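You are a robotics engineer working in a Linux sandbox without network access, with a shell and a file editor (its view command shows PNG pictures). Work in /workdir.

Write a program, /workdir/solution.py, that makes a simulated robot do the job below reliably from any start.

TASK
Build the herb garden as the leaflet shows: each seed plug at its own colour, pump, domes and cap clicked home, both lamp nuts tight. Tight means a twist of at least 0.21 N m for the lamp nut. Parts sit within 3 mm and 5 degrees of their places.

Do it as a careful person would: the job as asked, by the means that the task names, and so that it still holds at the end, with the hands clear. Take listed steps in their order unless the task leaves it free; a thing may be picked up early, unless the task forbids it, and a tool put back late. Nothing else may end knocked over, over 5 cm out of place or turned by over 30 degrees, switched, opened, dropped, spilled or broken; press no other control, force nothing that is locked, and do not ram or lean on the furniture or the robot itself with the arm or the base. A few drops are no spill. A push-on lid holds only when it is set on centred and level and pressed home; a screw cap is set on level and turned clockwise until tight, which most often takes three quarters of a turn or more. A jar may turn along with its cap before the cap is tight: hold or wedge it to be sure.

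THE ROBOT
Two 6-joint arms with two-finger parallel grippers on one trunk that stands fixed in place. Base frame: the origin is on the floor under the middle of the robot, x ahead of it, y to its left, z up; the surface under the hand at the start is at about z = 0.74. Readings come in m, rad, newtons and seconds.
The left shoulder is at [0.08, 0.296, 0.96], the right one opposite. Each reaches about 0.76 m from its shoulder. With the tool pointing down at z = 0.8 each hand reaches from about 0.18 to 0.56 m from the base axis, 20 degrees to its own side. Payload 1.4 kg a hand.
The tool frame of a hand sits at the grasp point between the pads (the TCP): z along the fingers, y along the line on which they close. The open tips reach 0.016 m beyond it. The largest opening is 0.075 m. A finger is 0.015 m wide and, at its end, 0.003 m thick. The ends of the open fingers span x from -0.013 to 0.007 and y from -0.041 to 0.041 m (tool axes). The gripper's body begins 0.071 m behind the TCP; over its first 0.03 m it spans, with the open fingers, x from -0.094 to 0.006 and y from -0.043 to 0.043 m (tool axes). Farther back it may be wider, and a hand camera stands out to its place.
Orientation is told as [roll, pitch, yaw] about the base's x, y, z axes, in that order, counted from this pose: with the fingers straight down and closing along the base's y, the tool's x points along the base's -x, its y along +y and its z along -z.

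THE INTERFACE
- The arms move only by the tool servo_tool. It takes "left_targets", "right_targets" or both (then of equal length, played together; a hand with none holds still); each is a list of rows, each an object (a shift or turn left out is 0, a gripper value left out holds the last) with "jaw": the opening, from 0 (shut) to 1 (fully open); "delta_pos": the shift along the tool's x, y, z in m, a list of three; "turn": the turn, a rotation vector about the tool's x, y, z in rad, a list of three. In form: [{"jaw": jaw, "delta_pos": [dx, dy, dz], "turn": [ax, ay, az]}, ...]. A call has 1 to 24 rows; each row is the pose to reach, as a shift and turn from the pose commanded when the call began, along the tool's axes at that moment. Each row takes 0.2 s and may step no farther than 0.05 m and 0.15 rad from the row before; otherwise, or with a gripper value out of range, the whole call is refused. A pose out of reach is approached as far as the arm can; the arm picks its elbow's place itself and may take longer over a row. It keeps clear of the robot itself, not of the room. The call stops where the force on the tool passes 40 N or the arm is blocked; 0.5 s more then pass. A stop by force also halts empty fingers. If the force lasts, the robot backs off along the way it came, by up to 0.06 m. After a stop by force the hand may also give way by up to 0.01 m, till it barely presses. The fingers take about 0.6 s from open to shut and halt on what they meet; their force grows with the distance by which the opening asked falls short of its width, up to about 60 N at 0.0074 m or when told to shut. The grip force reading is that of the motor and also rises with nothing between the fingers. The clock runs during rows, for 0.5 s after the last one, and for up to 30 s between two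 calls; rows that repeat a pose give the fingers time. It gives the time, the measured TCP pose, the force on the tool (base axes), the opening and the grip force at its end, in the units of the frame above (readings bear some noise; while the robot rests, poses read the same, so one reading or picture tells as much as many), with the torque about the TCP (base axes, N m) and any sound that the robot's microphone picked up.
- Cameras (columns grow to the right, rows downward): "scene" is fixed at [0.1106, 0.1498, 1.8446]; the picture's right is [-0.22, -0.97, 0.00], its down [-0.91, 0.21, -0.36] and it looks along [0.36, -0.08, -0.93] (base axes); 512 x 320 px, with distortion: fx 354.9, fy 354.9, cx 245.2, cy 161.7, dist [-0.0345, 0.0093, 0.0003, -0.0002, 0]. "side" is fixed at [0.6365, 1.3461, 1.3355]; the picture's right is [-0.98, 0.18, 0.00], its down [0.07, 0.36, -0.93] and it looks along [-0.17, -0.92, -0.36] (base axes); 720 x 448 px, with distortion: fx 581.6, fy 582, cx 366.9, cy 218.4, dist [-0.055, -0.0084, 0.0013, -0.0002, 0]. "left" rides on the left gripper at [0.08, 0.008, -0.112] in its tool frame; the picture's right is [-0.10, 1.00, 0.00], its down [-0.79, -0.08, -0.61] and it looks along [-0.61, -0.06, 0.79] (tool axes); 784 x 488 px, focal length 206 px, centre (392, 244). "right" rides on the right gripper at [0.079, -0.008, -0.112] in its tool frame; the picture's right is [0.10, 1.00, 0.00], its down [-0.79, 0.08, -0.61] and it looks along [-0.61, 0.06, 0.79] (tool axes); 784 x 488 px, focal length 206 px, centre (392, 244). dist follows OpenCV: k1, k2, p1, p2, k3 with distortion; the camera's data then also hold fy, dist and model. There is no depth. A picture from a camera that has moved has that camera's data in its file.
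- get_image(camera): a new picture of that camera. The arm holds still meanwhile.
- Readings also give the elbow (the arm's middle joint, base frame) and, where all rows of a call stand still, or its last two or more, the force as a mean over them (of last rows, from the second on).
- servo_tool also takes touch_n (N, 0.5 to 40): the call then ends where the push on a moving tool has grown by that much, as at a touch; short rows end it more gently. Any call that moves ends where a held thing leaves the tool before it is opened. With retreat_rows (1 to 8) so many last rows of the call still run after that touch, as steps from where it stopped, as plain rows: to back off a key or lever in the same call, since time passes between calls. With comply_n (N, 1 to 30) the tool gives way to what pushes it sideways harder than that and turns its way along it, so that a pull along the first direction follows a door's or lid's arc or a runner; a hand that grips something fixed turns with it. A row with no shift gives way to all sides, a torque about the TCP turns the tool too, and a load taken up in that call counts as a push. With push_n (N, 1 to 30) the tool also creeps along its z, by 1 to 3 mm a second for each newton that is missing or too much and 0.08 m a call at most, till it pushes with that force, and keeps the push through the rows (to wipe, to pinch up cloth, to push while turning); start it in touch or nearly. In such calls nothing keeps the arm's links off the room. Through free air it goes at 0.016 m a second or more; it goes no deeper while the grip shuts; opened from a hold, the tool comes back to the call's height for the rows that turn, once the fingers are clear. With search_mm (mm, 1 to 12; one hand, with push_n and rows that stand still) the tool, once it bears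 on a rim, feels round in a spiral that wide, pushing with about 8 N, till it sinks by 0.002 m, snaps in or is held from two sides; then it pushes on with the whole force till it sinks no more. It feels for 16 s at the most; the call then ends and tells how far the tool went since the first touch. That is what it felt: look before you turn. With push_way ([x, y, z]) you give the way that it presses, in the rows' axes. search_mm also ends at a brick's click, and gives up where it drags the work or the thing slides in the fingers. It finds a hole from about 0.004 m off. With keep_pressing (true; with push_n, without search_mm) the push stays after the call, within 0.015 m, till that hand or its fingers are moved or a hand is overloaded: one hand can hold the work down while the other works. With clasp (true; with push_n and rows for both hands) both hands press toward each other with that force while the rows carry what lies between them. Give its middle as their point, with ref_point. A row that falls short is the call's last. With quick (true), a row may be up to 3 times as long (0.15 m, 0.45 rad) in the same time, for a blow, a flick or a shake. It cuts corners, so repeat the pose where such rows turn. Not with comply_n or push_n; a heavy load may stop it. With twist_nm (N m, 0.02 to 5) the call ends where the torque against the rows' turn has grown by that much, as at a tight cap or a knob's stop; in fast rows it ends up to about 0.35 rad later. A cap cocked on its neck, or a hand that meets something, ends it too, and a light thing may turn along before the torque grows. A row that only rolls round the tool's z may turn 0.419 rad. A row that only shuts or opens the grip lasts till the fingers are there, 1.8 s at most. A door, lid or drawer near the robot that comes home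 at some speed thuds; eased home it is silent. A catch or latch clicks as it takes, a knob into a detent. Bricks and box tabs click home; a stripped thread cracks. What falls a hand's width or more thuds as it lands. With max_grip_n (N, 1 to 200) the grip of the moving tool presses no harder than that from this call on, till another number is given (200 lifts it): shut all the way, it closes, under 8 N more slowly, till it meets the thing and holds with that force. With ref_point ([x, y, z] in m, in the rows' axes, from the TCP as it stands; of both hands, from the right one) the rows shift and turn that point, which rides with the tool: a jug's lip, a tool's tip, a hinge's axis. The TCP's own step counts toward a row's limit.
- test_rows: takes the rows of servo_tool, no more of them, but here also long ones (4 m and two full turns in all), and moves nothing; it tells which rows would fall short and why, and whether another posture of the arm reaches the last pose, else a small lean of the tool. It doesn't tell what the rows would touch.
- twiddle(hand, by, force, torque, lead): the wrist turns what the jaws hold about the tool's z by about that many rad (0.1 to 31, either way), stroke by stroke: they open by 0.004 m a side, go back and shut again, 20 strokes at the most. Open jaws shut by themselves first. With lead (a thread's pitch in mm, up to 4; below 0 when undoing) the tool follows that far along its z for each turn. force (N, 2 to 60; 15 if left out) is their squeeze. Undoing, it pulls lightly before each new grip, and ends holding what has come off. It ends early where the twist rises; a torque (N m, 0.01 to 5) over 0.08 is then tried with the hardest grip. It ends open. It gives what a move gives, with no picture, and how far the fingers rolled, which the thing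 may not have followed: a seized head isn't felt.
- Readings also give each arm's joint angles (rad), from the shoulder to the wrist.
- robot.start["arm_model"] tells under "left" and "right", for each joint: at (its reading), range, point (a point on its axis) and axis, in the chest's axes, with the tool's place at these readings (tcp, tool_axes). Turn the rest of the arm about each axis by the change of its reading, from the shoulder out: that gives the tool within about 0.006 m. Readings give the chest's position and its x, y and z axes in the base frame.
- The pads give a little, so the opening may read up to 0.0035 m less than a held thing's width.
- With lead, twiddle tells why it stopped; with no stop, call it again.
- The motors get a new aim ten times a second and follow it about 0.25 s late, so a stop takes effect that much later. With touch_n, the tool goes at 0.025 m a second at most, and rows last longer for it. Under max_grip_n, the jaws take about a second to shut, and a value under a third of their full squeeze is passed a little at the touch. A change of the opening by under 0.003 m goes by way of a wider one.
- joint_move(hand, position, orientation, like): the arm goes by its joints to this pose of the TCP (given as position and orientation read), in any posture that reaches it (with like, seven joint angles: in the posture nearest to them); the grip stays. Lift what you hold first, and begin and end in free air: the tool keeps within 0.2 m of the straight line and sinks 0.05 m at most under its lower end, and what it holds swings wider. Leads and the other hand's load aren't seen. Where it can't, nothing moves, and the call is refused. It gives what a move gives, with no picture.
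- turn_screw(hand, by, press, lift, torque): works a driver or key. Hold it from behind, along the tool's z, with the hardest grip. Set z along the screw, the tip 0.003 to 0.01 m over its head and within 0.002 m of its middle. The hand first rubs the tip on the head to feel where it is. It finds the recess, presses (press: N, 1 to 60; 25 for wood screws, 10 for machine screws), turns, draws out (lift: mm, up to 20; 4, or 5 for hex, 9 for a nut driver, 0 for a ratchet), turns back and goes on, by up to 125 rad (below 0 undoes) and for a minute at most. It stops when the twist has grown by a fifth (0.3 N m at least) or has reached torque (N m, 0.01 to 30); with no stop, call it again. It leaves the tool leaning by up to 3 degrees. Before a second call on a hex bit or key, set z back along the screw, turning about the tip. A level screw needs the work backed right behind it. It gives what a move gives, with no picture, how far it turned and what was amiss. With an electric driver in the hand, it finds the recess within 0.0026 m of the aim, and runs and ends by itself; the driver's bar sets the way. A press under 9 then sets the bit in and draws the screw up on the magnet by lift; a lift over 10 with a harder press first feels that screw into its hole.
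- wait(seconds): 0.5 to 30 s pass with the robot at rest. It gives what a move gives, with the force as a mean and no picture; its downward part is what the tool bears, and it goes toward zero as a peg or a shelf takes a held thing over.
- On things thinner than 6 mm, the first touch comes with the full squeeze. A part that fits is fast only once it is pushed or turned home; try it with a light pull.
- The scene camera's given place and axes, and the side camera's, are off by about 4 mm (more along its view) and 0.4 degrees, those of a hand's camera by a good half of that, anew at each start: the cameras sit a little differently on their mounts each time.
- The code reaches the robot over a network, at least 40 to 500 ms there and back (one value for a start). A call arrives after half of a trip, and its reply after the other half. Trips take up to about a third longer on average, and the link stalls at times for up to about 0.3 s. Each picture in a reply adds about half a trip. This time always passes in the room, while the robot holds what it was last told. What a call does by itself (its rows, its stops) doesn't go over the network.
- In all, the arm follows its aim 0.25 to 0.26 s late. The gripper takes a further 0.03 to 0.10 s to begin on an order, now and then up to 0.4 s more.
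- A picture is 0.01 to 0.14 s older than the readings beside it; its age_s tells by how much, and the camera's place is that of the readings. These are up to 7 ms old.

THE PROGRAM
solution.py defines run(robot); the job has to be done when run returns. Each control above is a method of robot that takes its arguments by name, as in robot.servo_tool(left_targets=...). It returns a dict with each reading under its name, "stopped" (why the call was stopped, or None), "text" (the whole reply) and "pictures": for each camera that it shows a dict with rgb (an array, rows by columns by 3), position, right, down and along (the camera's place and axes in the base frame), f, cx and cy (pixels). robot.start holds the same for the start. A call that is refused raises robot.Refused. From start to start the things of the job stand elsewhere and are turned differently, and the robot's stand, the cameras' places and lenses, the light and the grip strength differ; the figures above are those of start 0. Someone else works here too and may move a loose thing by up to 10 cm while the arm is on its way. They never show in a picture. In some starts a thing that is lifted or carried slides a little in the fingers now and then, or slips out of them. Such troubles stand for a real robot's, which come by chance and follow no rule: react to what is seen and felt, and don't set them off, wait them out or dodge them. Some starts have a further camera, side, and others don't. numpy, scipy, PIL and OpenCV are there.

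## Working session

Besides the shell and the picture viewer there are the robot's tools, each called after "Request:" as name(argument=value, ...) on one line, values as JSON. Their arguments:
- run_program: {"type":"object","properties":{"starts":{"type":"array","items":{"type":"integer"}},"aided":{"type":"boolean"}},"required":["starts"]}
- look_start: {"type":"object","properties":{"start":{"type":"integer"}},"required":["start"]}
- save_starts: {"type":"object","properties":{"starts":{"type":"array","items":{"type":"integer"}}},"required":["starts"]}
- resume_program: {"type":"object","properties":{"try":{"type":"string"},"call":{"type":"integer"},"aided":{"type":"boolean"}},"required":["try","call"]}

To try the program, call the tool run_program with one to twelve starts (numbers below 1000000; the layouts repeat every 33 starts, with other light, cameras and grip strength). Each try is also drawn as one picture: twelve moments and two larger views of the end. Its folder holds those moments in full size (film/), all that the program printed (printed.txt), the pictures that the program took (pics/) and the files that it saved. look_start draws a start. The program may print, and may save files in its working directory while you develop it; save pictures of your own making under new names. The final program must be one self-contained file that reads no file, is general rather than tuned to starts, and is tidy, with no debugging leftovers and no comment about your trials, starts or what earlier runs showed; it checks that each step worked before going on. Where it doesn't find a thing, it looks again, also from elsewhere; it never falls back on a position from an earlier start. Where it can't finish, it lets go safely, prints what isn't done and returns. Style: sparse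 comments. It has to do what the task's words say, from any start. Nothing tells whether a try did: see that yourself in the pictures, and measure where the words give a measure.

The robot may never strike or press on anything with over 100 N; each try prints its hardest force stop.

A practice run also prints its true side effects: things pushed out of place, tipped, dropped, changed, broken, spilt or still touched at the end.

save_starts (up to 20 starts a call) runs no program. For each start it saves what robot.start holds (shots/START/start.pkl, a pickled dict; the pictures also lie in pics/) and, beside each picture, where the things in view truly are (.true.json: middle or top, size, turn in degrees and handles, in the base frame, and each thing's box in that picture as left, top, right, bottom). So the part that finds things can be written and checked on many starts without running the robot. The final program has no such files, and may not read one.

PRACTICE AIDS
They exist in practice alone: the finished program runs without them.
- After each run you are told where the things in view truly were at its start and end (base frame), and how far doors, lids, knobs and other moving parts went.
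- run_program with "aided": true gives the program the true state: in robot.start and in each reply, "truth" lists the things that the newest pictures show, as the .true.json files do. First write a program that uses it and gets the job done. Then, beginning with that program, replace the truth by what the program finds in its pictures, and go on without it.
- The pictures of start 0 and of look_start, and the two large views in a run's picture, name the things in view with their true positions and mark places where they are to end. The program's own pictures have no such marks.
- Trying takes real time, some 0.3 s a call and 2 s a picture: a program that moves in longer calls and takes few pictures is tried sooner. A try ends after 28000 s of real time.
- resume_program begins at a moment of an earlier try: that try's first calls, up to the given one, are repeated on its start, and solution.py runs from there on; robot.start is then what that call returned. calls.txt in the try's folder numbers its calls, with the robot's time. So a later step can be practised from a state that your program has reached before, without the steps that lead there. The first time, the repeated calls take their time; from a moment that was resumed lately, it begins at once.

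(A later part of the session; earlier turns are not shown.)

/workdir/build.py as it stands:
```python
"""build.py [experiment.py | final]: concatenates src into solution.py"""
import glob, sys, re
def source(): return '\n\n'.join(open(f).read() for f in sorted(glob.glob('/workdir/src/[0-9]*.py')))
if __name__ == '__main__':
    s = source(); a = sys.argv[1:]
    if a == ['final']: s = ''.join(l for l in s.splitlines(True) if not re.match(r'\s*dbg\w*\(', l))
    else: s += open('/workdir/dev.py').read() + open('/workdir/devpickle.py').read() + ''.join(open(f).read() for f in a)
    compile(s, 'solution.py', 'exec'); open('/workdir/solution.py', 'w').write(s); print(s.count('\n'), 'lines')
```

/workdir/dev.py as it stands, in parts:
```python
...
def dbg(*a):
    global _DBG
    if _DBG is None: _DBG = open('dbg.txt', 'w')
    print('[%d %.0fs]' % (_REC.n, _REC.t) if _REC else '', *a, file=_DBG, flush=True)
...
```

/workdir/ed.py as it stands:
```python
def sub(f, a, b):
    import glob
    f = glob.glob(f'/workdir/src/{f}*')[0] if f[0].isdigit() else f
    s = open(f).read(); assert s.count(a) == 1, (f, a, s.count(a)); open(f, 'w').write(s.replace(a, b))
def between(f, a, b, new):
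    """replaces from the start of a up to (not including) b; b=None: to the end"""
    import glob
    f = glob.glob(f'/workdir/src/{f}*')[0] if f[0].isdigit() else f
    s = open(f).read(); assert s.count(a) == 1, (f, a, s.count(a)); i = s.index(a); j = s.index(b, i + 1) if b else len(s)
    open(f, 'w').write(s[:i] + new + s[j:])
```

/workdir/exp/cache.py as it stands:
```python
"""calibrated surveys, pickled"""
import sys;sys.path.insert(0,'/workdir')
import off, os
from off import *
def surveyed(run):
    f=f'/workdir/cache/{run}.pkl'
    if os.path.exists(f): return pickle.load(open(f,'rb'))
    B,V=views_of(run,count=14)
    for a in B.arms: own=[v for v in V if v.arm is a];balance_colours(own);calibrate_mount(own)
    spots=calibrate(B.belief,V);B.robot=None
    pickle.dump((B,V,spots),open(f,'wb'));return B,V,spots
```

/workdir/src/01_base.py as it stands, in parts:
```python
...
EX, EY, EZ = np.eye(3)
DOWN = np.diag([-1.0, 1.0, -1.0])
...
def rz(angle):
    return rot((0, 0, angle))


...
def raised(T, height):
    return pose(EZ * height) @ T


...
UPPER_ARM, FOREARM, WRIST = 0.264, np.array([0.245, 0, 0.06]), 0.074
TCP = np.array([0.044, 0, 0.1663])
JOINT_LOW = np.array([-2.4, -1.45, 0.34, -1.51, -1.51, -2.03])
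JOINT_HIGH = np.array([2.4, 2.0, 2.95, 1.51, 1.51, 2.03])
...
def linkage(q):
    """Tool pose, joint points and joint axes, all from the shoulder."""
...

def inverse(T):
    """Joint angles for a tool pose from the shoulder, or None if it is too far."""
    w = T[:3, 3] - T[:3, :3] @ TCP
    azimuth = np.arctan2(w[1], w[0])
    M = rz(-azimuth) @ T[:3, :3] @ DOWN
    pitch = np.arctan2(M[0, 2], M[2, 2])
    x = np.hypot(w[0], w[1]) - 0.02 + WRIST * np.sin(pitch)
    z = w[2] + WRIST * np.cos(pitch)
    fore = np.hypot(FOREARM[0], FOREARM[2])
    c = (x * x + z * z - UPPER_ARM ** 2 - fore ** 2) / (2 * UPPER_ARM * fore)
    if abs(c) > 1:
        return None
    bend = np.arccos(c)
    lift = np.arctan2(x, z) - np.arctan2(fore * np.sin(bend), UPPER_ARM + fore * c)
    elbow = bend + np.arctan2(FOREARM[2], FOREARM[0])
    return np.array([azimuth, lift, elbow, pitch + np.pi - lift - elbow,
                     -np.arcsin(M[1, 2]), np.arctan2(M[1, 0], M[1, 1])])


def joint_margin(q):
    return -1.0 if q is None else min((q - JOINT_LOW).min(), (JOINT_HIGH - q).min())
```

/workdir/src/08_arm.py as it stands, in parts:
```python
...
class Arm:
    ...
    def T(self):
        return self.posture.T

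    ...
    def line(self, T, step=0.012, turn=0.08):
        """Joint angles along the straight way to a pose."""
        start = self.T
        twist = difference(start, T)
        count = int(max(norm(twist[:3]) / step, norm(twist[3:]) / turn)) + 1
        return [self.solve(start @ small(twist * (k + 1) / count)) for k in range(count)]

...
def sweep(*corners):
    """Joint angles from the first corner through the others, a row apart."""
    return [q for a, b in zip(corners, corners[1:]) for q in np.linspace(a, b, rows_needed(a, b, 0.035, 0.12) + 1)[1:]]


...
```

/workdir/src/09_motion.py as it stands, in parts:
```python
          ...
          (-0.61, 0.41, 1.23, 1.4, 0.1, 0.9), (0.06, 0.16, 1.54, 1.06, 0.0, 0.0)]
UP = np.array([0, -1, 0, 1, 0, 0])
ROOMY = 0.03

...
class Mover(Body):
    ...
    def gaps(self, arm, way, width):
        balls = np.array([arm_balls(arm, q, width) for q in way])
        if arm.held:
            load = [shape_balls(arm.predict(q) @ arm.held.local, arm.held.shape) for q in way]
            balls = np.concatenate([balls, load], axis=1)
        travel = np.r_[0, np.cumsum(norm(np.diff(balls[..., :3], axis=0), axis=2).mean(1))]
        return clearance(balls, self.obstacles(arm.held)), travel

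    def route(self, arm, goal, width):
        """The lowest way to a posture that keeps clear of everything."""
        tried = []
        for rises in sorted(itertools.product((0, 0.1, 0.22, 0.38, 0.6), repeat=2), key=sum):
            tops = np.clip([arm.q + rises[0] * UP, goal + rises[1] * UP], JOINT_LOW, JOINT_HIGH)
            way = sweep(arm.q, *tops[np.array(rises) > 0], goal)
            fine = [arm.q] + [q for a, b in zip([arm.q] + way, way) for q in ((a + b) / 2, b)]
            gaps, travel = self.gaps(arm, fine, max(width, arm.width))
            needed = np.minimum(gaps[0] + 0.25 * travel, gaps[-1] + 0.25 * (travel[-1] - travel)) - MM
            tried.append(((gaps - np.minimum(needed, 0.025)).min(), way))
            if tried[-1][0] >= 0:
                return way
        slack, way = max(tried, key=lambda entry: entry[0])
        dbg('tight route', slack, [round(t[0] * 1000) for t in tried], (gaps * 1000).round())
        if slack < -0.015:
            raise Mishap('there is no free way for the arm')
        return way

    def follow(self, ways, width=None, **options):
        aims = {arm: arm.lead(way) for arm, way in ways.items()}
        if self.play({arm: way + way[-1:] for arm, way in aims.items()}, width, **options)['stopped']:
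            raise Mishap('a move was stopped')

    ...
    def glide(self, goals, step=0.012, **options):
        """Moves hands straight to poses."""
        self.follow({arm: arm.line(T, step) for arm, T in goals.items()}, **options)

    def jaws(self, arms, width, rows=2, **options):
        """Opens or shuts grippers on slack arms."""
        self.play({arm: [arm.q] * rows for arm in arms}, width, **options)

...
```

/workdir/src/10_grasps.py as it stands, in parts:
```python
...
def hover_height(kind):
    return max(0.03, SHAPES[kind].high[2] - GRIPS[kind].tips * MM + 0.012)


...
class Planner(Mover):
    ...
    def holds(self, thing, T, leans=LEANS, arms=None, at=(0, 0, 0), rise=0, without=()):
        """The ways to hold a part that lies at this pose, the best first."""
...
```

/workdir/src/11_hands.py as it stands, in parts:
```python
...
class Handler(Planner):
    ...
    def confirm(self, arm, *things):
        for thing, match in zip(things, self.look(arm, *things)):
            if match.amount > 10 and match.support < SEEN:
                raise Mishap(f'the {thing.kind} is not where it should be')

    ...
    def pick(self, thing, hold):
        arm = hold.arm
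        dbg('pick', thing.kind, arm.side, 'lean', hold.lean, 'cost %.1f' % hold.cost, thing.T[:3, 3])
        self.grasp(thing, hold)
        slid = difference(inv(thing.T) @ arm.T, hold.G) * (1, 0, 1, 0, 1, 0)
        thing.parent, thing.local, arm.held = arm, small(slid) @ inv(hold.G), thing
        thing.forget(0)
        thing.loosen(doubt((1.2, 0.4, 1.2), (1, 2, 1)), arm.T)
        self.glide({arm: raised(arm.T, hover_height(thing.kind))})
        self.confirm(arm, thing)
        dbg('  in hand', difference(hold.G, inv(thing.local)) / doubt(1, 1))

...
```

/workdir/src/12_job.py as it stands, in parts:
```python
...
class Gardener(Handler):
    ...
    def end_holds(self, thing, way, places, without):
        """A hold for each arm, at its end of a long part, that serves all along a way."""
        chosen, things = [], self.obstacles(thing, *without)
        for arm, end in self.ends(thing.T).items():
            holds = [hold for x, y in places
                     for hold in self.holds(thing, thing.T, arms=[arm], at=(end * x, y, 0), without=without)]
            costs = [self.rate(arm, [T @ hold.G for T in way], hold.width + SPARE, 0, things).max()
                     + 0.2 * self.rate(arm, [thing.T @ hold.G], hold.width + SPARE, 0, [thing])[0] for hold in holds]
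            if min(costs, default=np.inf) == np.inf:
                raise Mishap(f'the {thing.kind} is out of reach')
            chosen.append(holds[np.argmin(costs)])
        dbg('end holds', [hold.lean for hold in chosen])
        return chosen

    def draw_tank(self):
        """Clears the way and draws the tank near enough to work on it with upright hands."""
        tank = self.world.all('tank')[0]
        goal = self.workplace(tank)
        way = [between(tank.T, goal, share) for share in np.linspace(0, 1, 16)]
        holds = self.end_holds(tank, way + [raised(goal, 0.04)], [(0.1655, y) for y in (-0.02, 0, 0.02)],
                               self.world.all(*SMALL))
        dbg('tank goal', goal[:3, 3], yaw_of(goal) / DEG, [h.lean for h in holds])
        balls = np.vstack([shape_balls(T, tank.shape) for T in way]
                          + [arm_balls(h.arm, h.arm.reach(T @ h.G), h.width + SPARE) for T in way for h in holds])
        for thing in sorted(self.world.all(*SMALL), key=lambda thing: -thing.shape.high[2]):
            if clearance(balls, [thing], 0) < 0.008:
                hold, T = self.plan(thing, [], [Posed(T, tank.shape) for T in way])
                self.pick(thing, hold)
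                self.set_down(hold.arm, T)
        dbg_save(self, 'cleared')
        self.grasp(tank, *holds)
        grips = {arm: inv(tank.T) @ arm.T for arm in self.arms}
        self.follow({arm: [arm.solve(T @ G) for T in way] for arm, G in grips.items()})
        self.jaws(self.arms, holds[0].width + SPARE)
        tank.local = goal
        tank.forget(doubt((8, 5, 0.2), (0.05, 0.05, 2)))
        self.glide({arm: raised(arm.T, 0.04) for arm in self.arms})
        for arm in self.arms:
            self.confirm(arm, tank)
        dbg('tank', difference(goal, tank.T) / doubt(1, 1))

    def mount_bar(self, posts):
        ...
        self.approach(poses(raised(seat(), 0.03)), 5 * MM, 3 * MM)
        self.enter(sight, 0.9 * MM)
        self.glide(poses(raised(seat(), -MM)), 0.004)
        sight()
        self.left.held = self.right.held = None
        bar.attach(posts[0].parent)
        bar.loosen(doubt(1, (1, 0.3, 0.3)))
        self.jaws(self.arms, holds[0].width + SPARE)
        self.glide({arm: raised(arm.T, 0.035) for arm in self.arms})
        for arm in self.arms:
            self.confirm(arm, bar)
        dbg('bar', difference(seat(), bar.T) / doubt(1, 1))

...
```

```bash
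cd /workdir && python - <<'E'
from ed import *
between('01','def inverse(T):','def joint_margin','''def folded(x, z, pitch):
    """The three parallel joints for a wrist this far out and up and a pitch of the hand, or None."""
    fore = np.hypot(FOREARM[0], FOREARM[2])
    c = (x * x + z * z - UPPER_ARM ** 2 - fore ** 2) / (2 * UPPER_ARM * fore)
    if abs(c) > 1:
        return None
    bend = np.arccos(c)
    lift = np.arctan2(x, z) - np.arctan2(fore * np.sin(bend), UPPER_ARM + fore * c)
    elbow = bend + np.arctan2(FOREARM[2], FOREARM[0])
    return lift, elbow, pitch + np.pi - lift - elbow


def inverse(T):
    """Joint angles for a tool pose from the shoulder, or None if it is too far."""
    w = T[:3, 3] - T[:3, :3] @ TCP
    azimuth = np.arctan2(w[1], w[0])
    M = rz(-azimuth) @ T[:3, :3] @ DOWN
    pitch = np.arctan2(M[0, 2], M[2, 2])
    middle = folded(np.hypot(w[0], w[1]) - 0.02 + WRIST * np.sin(pitch), w[2] + WRIST * np.cos(pitch), pitch)
    return middle and np.array([azimuth, *middle, -np.arcsin(M[1, 2]), np.arctan2(M[1, 0], M[1, 1])])


def lifted(q, height):
    """The posture in which the wrist is this much higher, drawn in if need be."""
    x, _, z = linkage(q * (0, 1, 1, 1, 1, 1))[1][3] - 0.02 * EX
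    z, reach = min(z + height, max(z, 0.32)), max(0.46, np.hypot(x, z))
    middle = folded(min(x, np.sqrt(reach ** 2 - z ** 2)), z, q[1:4].sum() - np.pi)
    return np.clip([q[0], *middle, *q[4:]], JOINT_LOW, JOINT_HIGH)


''')
sub('09',"UP = np.array([0, -1, 0, 1, 0, 0])\n","")
sub('09',"""(0, 0.1, 0.22, 0.38, 0.6), repeat=2), key=sum):
            tops = np.clip([arm.q + rises[0] * UP, goal + rises[1] * UP], JOINT_LOW, JOINT_HIGH)
            way = sweep(arm.q, *tops[np.array(rises) > 0], goal)
""","""(0, 0.04, 0.09, 0.15, 0.22), repeat=2), key=sum):
            way = sweep(arm.q, *[lifted(q, rise) for q, rise in zip((arm.q, goal), rises) if rise], goal)
""")
sub('09',"np.minimum(gaps[0] + 0.25 * travel, gaps[-1] + 0.25 * (travel[-1] - travel))","np.minimum(gaps[0] + 0.15 * travel, gaps[-1] + 0.15 * (travel[-1] - travel))")
sub('09','''    def jaws(self''','''    def rise(self, arms, height):
        """Lifts hands straight up, or as nearly so as they can."""
        ways = {}
        for arm in arms:
            try:
                ways[arm] = arm.line(raised(arm.T, height))
            except Mishap:
                ways[arm] = [lifted(arm.q, share * height) for share in (0.25, 0.5, 0.75, 1)]
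        self.follow(ways)

    def jaws(self''')
sub('11',"self.glide({arm: raised(arm.T, hover_height(thing.kind))})\n        self.confirm(arm, thing)\n        dbg('  in","self.rise([arm], hover_height(thing.kind))\n        self.confirm(arm, thing)\n        dbg('  in")
sub('11',"self.glide({arm: raised(arm.T, hover_height(thing.kind))})","self.rise([arm], hover_height(thing.kind))")
sub('12',"self.glide({arm: raised(arm.T, 0.04) for arm in self.arms})","self.rise(self.arms, 0.04)")
sub('12',"self.glide({arm: raised(arm.T, 0.035) for arm in self.arms})","self.rise(self.arms, 0.035)")
sub('12',"for hold in self.holds(thing, thing.T, arms=[arm], at=(end * x, y, 0), without=without)]","for hold in self.holds(thing, thing.T, range(-30, 51, 10), [arm], (end * x, y, 0), 0, without)]")
E
python exp/fake.py 012_start4 012_start10 013_start{0,1,3,8,21} && python build.py
```

```text
012_start4 sim 1094 cpu 13 [ 0.41 -0.06] [10, 10] pump:l10 v cap:l10 v nut:l10 v nut:r10 v pump:l10 deck:l10 T-7 basket:l10 basket:l10 basket:l20 basket:l50 basil:r20 thyme:r10 dill:r30 chive:r10 dome:r20 dome:r10 T-0 dome:r10 dome:r50 v dome:r10 T-0 T-1 cap:l10 post:r20 v post:l10 post:r30 [10, 10] T-1 T-4 nut:r30 nut:l10 v T-11 nut:r10 T-11 T-3 T-3
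012_start10 sim 1114 cpu 13 [ 0.48 -0.  ] [10, 10] basil:r10 v pump:l20 v cap:r10 v T-3 nut:r10 v nut:r10 v T-9 T-9 pump:l20 deck:l20 basket:l10 basket:l10 basket:l30 basket:l50 basil:l10 thyme:r30 dill:r40 chive:r10 dome:r10 v dome:l10 dome:r20 T-2 T-2 dome:r10 dome:r30 v dome:r10 cap:r20 post:r10 v post:l20 post:r20 [-20, -20] T-0 nut:r10 v nut:l20 nut:r20
MISHAP the bar is out of reach ['build:194', 'mount_bar:106', 'end_holds:44']
013_start0 sim 891 cpu 11 [0.44 0.06] [10, 20] basil:r10 v pump:l10 v cap:r10 v nut:r10 v nut:r10 v pump:l10 deck:l10 basket:l10 basket:l10 basket:l30 basket:l50 basil:r40 thyme:r30 dill:r130 v dill:r70 chive:r10 dome:r10 v dome:l10 dome:r10 v dome:l10 dome:r10 dome:r30 v T-1 dome:r10 cap:l10 post:r20 v post:l10 post:r40 v post:r10
013_start1 sim 1107 cpu 10 [ 0.42 -0.  ] [10, 20] basil:r10 v thyme:r260 v pump:l10 v cap:l10 v nut:r10 v nut:r10 v pump:l10 deck:l10 basket:l30 basket:l20 basket:l10 basket:l40 basil:r10 thyme:l70 dill:r20 chive:r30 dome:r10 dome:r10 dome:r20 dome:r30 v dome:l10 cap:l10 post:r20 post:r40 v T-7 post:l10 [10, -10] T-2 nut:r10 nut:r40
013_start3 sim 1129 cpu 12 [ 0.42 -0.  ] [20, 10] thyme:r10 v T-1 basil:r10 v pump:l10 v cap:l10 v nut:r10 v nut:r10 v pump:l10 deck:l10 basket:l10 basket:l10 basket:l20 basket:l50 basil:l10 thyme:r20 dill:r120 v T-5 dill:r70 T-4 T-4 chive:r10 dome:r20 dome:r20 dome:r10 dome:r40 v dome:r10 cap:l10 post:r10 v post:l10 post:r20 [20, 10] T-2 nut:r40 nut:r10
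MISHAP there is no free way for the arm ['build:197', 'fit:167', 'pick:65', 'grasp:14', 'grasp:48', 'go:97', 'route:84']
013_start8 sim 840 cpu 9 [ 0.41 -0.  ] [10, 10] basil:r10 v pump:l10 v cap:l10 v nut:l10 v pump:l10 deck:l10 basket:l10 basket:l10 basket:l10 basket:l20 basil:l10 thyme:r20 dill:r10 chive:r260 v chive:r-45 dome:r20 dome:r10 dome:r10 dome:r30 v dome:r10 cap:l10 post:r10 v post:l10 post:r10 [10, 10] nut:l20 T-21
013_start21 sim 1183 cpu 14 [ 0.44 -0.  ] [10, 10] pump:l10 v cap:l10 v nut:r10 v nut:l10 v pump:l10 deck:l10 T-6 basket:l10 basket:l10 basket:l20 basket:l30 basil:r30 thyme:r30 dill:r80 v dill:r70 chive:r10 dome:r10 T-5 v T-5 dome:l10 dome:r20 T-2 dome:r10 dome:r20 cap:l10 post:r10 v post:l10 post:r20 [20, -10] T-1 T-3 nut:r10 v T-3 nut:l10 nut:l10 v nut:r10
1959 lines
```

Request:
run_program(starts=[4,10,3])

```text
start 4: the program ran to its end; ended at 131 s after 89 calls; force stops 0; side effects: none; picture: runs/016_start4/film.png
truly, at the start (base frame, m): garden tank middle [0.55, -0.076, 0.775], turned -97.0 degrees; pod deck middle [0.453, 0.197, 0.751], turned -177.0 degrees; pod basket middle [0.297, 0.434, 0.764], turned 41.0 degrees; basil seed plug middle [0.402, -0.341, 0.776], turned -89.0 degrees; pod basket middle [0.432, 0.299, 0.764], turned 73.0 degrees; thyme seed plug middle [0.462, -0.34, 0.776], turned -89.0 degrees; pod basket middle [0.435, 0.41, 0.764], turned 28.0 degrees; dill seed plug middle [0.671, -0.337, 0.77], turned 117.0 degrees; pod basket middle [0.751, 0.292, 0.764], turned -14.0 degrees; chive seed plug middle [0.342, -0.342, 0.776], turned -89.0 degrees; lamp bar middle [0.305, -0.095, 0.748], turned -90.0 degrees; lamp post middle [0.491, -0.514, 0.835], turned -84.0 degrees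; lamp post middle [0.575, -0.504, 0.835], turned -84.0 degrees; water pump middle [0.403, 0.016, 0.758], turned -96.0 degrees; pod dome middle [0.339, -0.557, 0.758], turned 165.0 degrees; pod dome middle [0.409, -0.408, 0.758], turned -90.0 degrees
truly, at the end (base frame, m): garden tank middle [0.55, -0.075, 0.775], turned -97.0 degrees; pod deck middle [0.453, 0.197, 0.751], turned -177.0 degrees; pod basket middle [0.297, 0.434, 0.764], turned 41.0 degrees; basil seed plug middle [0.402, -0.341, 0.776], turned -89.0 degrees; pod basket middle [0.432, 0.299, 0.764], turned 73.0 degrees; thyme seed plug middle [0.462, -0.34, 0.776], turned -89.0 degrees; pod basket middle [0.435, 0.41, 0.764], turned 28.0 degrees; dill seed plug middle [0.671, -0.337, 0.77], turned 117.0 degrees; pod basket middle [0.751, 0.292, 0.764], turned -14.0 degrees; chive seed plug middle [0.342, -0.342, 0.776], turned -89.0 degrees; lamp bar middle [0.305, -0.095, 0.748], turned -90.0 degrees; lamp post middle [0.491, -0.514, 0.835], turned -84.0 degrees; lamp post middle [0.575, -0.504, 0.835], turned -84.0 degrees; water pump middle [0.299, 0.028, 0.774], turned -150.0 degrees; pod dome middle [0.339, -0.557, 0.758], turned 165.0 degrees; pod dome middle [0.409, -0.408, 0.758], turned -90.0 degrees
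tion.py", line 1547, in confirm
    raise Mishap(f'the {thing.kind} is not where it should be')
<run_path>.Mishap: the tank is not where it should be

start 10: the program ran to its end; ended at 268 s after 204 calls; force stops 0; side effects: herbs pump is still touched; picture: runs/016_start10/film.png
truly, at the start (base frame, m): garden tank middle [0.547, 0.045, 0.775], turned -86.0 degrees; pod deck middle [0.52, 0.337, 0.751], turned -8.0 degrees; pod basket middle [0.578, 0.532, 0.764], turned -51.0 degrees; basil seed plug middle [0.478, -0.178, 0.77], turned 129.0 degrees; pod basket middle [0.38, 0.51, 0.764], turned -70.0 degrees; thyme seed plug middle [0.545, -0.231, 0.776], turned -88.0 degrees; pod basket middle [0.498, 0.464, 0.764], turned 171.0 degrees; dill seed plug middle [0.674, -0.088, 0.77], turned 8.0 degrees; pod basket middle [0.734, 0.425, 0.764], turned -160.0 degrees; chive seed plug middle [0.379, -0.24, 0.776], turned 63.0 degrees; lamp bar middle [0.358, 0.02, 0.748], turned 90.0 degrees; lamp post middle [0.431, -0.413, 0.835], turned -97.0 degrees; lamp post middle [0.514, -0.424, 0.835], turned -97.0 degrees; water pump middle [0.429, 0.163, 0.758], turned -67.0 degrees; pod dome middle [0.405, -0.331, 0.758], turned -105.0 degrees; pod dome middle [0.489, -0.34, 0.758], turned 84.0 degrees
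truly, at the end (base frame, m): garden tank middle [0.498, 0.005, 0.775], turned -89.0 degrees; pod deck middle [0.52, 0.337, 0.751], turned -8.0 degrees; pod basket middle [0.578, 0.532, 0.764], turned -51.0 degrees; basil seed plug middle [0.355, -0.073, 0.786], turned 162.0 degrees; pod basket middle [0.38, 0.51, 0.764], turned -70.0 degrees; thyme seed plug middle [0.545, -0.231, 0.776], turned -88.0 degrees; pod basket middle [0.498, 0.464, 0.764], turned 171.0 degrees; dill seed plug middle [0.674, -0.088, 0.77], turned 8.0 degrees; pod basket middle [0.734, 0.425, 0.764], turned -160.0 degrees; chive seed plug middle [0.379, -0.24, 0.776], turned 63.0 degrees; lamp bar middle [0.358, 0.02, 0.748], turned 90.0 degrees; lamp post middle [0.431, -0.413, 0.835], turned -97.0 degrees; lamp post middle [0.514, -0.424, 0.835], turned -97.0 degrees; water pump middle [0.496, 0.006, 0.775], turned -90.0 degrees; pod dome middle [0.405, -0.331, 0.758], turned -105.0 degrees; pod dome middle [0.489, -0.34, 0.758], turned 84.0 degrees

  File "solution.py", line 1661, in enter
    raise Mishap('a part does not go into its place')
<run_path>.Mishap: a part does not go into its place

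start 3: the program ran to its end; ended at 257 s after 192 calls; force stops 0; side effects: herbs pump is still touched; picture: runs/016_start3/film.png
truly, at the start (base frame, m): garden tank middle [0.576, 0.036, 0.775], turned -100.0 degrees; pod deck middle [0.499, 0.31, 0.751], turned -6.0 degrees; pod basket middle [0.721, 0.387, 0.764], turned 2.0 degrees; basil seed plug middle [0.359, -0.122, 0.77], turned 130.0 degrees; pod basket middle [0.381, 0.46, 0.764], turned 33.0 degrees; thyme seed plug middle [0.414, -0.136, 0.77], turned 68.0 degrees; pod basket middle [0.412, 0.529, 0.764], turned 11.0 degrees; dill seed plug middle [0.647, -0.217, 0.751], turned -104.0 degrees; pod basket middle [0.559, 0.473, 0.764], turned -166.0 degrees; chive seed plug middle [0.36, -0.225, 0.776], turned -90.0 degrees; lamp bar middle [0.295, 0.016, 0.748], turned -90.0 degrees; lamp post middle [0.458, -0.396, 0.835], turned -107.0 degrees; lamp post middle [0.538, -0.421, 0.835], turned -107.0 degrees; water pump middle [0.404, 0.189, 0.758], turned 23.0 degrees; pod dome middle [0.327, -0.336, 0.758], turned -11.0 degrees; pod dome middle [0.421, -0.303, 0.758], turned -83.0 degrees
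truly, at the end (base frame, m): garden tank middle [0.424, 0.011, 0.775], turned -89.0 degrees; pod deck middle [0.499, 0.31, 0.751], turned -6.0 degrees; pod basket middle [0.721, 0.387, 0.764], turned 2.0 degrees; basil seed plug middle [0.34, -0.424, 0.77], turned 90.0 degrees; pod basket middle [0.381, 0.46, 0.764], turned 33.0 degrees; thyme seed plug middle [0.292, -0.075, 0.786], turned 88.0 degrees; pod basket middle [0.412, 0.529, 0.764], turned 11.0 degrees; dill seed plug middle [0.647, -0.217, 0.751], turned -104.0 degrees; pod basket middle [0.559, 0.473, 0.764], turned -166.0 degrees; chive seed plug middle [0.36, -0.225, 0.776], turned -90.0 degrees; lamp bar middle [0.295, 0.016, 0.748], turned -90.0 degrees; lamp post middle [0.458, -0.396, 0.835], turned -107.0 degrees; lamp post middle [0.538, -0.421, 0.835], turned -107.0 degrees; water pump middle [0.422, 0.015, 0.777], turned -88.0 degrees; pod dome middle [0.327, -0.336, 0.758], turned -11.0 degrees; pod dome middle [0.421, -0.303, 0.758], turned -83.0 degrees

  File "solution.py", line 1661, in enter
    raise Mishap('a part does not go into its place')
<run_path>.Mishap: a part does not go into its place
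```

```bash
cd /workdir; sed -n '/SAVED cleared/,$p' runs/016_start4/dbg.txt | head -8 | cut -c1-200; grep -n "tank goal" runs/016_start4/dbg.txt; sed -n '/SAVED cleared/,$p' runs/016_start10/dbg.txt | head -70 | cut -c1-200
```

```text
[87 127s] SAVED cleared
[89 131s]     sought tank 0.06 0.22 [ 7.103 20.914 -0.274 -1.103 -0.191  0.788]
[89 131s]     look l deck 0.06/295/3 cap 0.01/54/0 rack 0.00/0/0 bask 0.03/77/1 TANK 0.06/309/3
[89 131s] Traceback (most recent call last):
  File "solution.py", line 1943, in run
    try: (globals().get('main') or _run)(_REC)
         ~~~~~~~~~~~~~~~~~~~~~~~~~~~~~~~^^^^^^
  File "solution.py", line 1902, in run
25:[23 21s] tank goal [ 0.41 -0.06  0.74] -90.0 [10, 10]
[107 162s] SAVED cleared
[107 162s] tight route -0.006285858341011094 [-25, -25, -26, -26, -24, -12, -23, -9, -24, -10, -6, -20, -10, -24, -15, -6, -10, -18, -15, -10, -6, -15, -10, -15, -15] [ 7.  2. -1.  2. -0.  5. 15. 26. 
 30. 30. 30. 30. 30. 30. 19.]
[109 167s]     look l deck 0.92/280/1 bask 0.70/127/14 rack 0.00/0/0 bask 0.72/162/2 TANK 0.81/308/2
[110 167s]     look r rack 0.81/88/2 thym 0.94/96/2 dome 0.92/99/8 hold 0.71/28/7 TANK 0.86/313/5
[111 168s]   approach [-0.032 -0.748 -1.378] [-0.097 -0.025 -1.445]
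[112 169s]   approach [ 2.147 -0.701  2.518] [-0.699 -0.191 -2.925]
[113 171s]   approach [-1.246 -1.139 -3.459] [-0.507 -1.773 -1.109]
[114 172s]   approach [-1.458 -1.171 -1.65 ] [-0.633 -1.815 -0.338]
[115 174s]   approach [-2.531  1.912 -4.518] [ 2.151  2.541 -1.548]
[117 176s] gripped tank [-9.999999999999593e-05, 0.0001999999999999988]
[121 183s]     look l deck 0.92/294/3 rack 0.50/39/4 bask 0.71/145/8 dill 0.90/67/11 TANK 0.85/309/11
[122 183s]     sought tank 0.00 0.89 [-4.844 19.081  0.704  0.617  0.198  1.012]
[122 183s]     look r bar 0.99/163/7 rack 0.87/77/6 chiv 0.96/81/5 basi 0.00/60/30 TANK 0.82/314/0
[122 183s] tank [-4.705 19.011  0.813  0.632  0.189  1.   ]
[122 183s] SAVED drawn
[122 183s] pick pump left lean 20 cost 0.7 [0.355 0.139 0.756]
[125 189s]     look l bar 0.93/287/16 tank 0.00/109/25 deck 0.91/311/9 basi 0.25/70/10 PUMP 0.83/86/11
[126 190s]   approach [-0.305  0.22   0.376]
[127 192s]   approach [ 2.258 -0.887  1.306]
[128 193s]   approach [ 1.185 -0.783  0.983]
[129 194s] gripped pump [-0.00010000000000000286]
[131 196s]     look l bar 0.00/295/25 tank 0.78/92/10 deck 0.91/314/4 basi 0.00/74/41 PUMP 0.82/72/6
[131 196s]   in hand [ 1.613  0.01   0.657 -0.156  0.167 -0.129]
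[133 198s]     look l rack 0.73/35/2 deck 0.90/186/5 thym 0.92/63/5 dill 0.78/6/3 TANK 0.85/335/5 PUMP 0.86/76/13
[134 201s]   approach [ 1.894 -0.969 -0.337]
[135 201s]     look l rack 0.00/0/0 deck 0.00/0/0 thym 0.87/32/3 dill 0.00/0/0 TANK 0.79/270/19 PUMP 0.82/34/8
[135 201s]   line up [ 4.066 -2.212] turn -0.04 tilt 0.4 height 5.3
[137 202s]     look l rack 0.00/0/0 deck 0.00/0/0 thym 0.85/31/6 dill 0.00/0/0 TANK 0.79/266/4 PUMP 0.81/40/9
[137 202s]   line up [ 1.533 -0.046] turn -0.25 tilt 0.8 height 6.0
[139 204s]     look l rack 0.70/4/0 deck 0.00/0/0 thym 0.90/30/1 dill 0.00/0/0 TANK 0.79/267/9 PUMP 0.80/37/9
[139 204s]   line up [ 3.027 -0.396] turn -0.01 tilt 0.6 height 5.4
[141 206s]     look l rack 0.00/0/0 deck 0.00/0/0 thym 0.88/31/1 dill 0.00/0/0 TANK 0.80/268/21 PUMP 0.80/39/10
[141 206s]   line up [0.969 0.478] turn -0.40 tilt 1.3 height 5.9
[143 207s]     look l rack 0.00/0/0 deck 0.00/0/0 thym 0.90/30/2 dill 0.00/0/0 TANK 0.80/264/23 PUMP 0.81/36/9
[143 207s]   line up [ 1.066 -0.377] turn -0.02 tilt 1.2 height 5.6
[145 209s]     sought tank 0.00 0.80 [-0.028 -1.112 -0.586 -0.149 -0.25  -0.504]
[145 209s]     look l rack 0.00/0/0 deck 0.00/0/0 thym 0.89/30/2 dill 0.00/0/0 TANK 0.80/263/0 PUMP 0.82/38/10
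[145 209s]   line up [ 2.561 -1.912] turn -0.49 tilt 1.0 height 5.7
[147 211s]     look l rack 0.00/0/0 deck 0.00/0/0 thym 0.85/28/1 dill 0.00/0/0 TANK 0.81/261/4 PUMP 0.81/40/9
[147 211s]   line up [ 0.866 -0.003] turn 0.04 tilt 0.8 height 6.0
[148 213s]   sunk [1.32]
[149 214s]   approach [ 1.453 -0.937  4.614]
[150 215s]   approach [ 1.966 -1.812  1.361]
[151 215s]     look l rack 0.00/0/0 deck 0.00/0/0 thym 0.88/30/0 dill 0.00/0/0 TANK 0.80/266/3 PUMP 0.84/35/10
[151 215s]   line up [ 5.033 -2.856] turn -0.06 tilt 1.1 height 3.7
[153 217s]     look l rack 0.00/0/0 deck 0.00/0/0 thym 0.88/28/1 dill 0.00/0/0 TANK 0.81/267/3 PUMP 0.82/36/8
[153 217s]   line up [1.216 0.325] turn -0.33 tilt 0.5 height 3.9
[155 218s]     look l rack 0.00/0/0 deck 0.00/0/0 thym 0.87/29/1 dill 0.00/0/0 TANK 0.81/263/5 PUMP 0.82/37/8
[155 218s]   line up [-0.047 -0.562] turn -0.20 tilt 0.9 height 4.2
[156 220s]   sunk [1.588]
[157 221s]   approach [ 1.255 -0.652  5.996]
[158 223s]   approach [ 4.463 -3.399  4.936]
[159 224s]   approach [ 2.926 -2.252  1.237]
[160 224s]     look l rack 0.00/0/0 deck 0.00/0/0 thym 0.91/29/0 dill 0.00/0/0 TANK 0.80/266/3 PUMP 0.84/35/10
[160 224s]   line up [ 5.244 -4.581] turn -0.22 tilt 1.8 height 3.7
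[162 226s]     look l rack 0.00/0/0 deck 0.00/0/0 thym 0.89/31/1 dill 0.00/0/0 TANK 0.81/264/2 PUMP 0.81/36/8
[162 226s]   line up [2.66  0.179] turn 0.01 tilt 0.7 height 4.1
[164 228s]     look l rack 0.00/0/0 deck 0.00/0/0 thym 0.88/31/1 dill 0.00/0/0 TANK 0.81/262/4 PUMP 0.81/37/7
[164 228s]   line up [-0.178 -0.295] turn -0.01 tilt 0.9 height 4.4
[165 229s]   sunk [1.044]
[166 230s]   approach [ 1.496 -0.762  5.522]
[167 232s]   approach [ 5.023 -3.356  4.483]
[168 233s]   approach [ 3.779 -2.412 -1.582]
[169 233s]     look l rack 0.78/4/0 deck 0.00/0/0 thym 0.88/31/2 dill 0.00/0/0 TANK 0.80/270/1 PUMP 0.82/36/8
[169 233s]   line up [ 6.57  -4.572] turn 0.08 tilt 1.6 height 6.5
[171 235s]     look l rack 0.00/0/0 deck 0.00/0/0 thym 0.85/30/1 dill 0.00/0/0 TANK 0.80/263/10 PUMP 0.79/34/15
[171 235s]   line up [ 3.747 -3.537] turn -0.03 tilt 1.1 height 2.6
[173 237s]     look l rack 0.77/4/0 deck 0.00/0/0 thym 0.89/28/1 dill 0.00/0/0 TANK 0.81/260/1 PUMP 0.81/33/8
[173 237s]   line up [1.527 2.095] turn 0.20 tilt 0.4 height 2.7
```

```bash
cd /workdir && python see.py 016_start10 121 122 125 131 && cp v/a.png v/b.png && python see.py 016_start4 86 89
```

```text
(no output)
```

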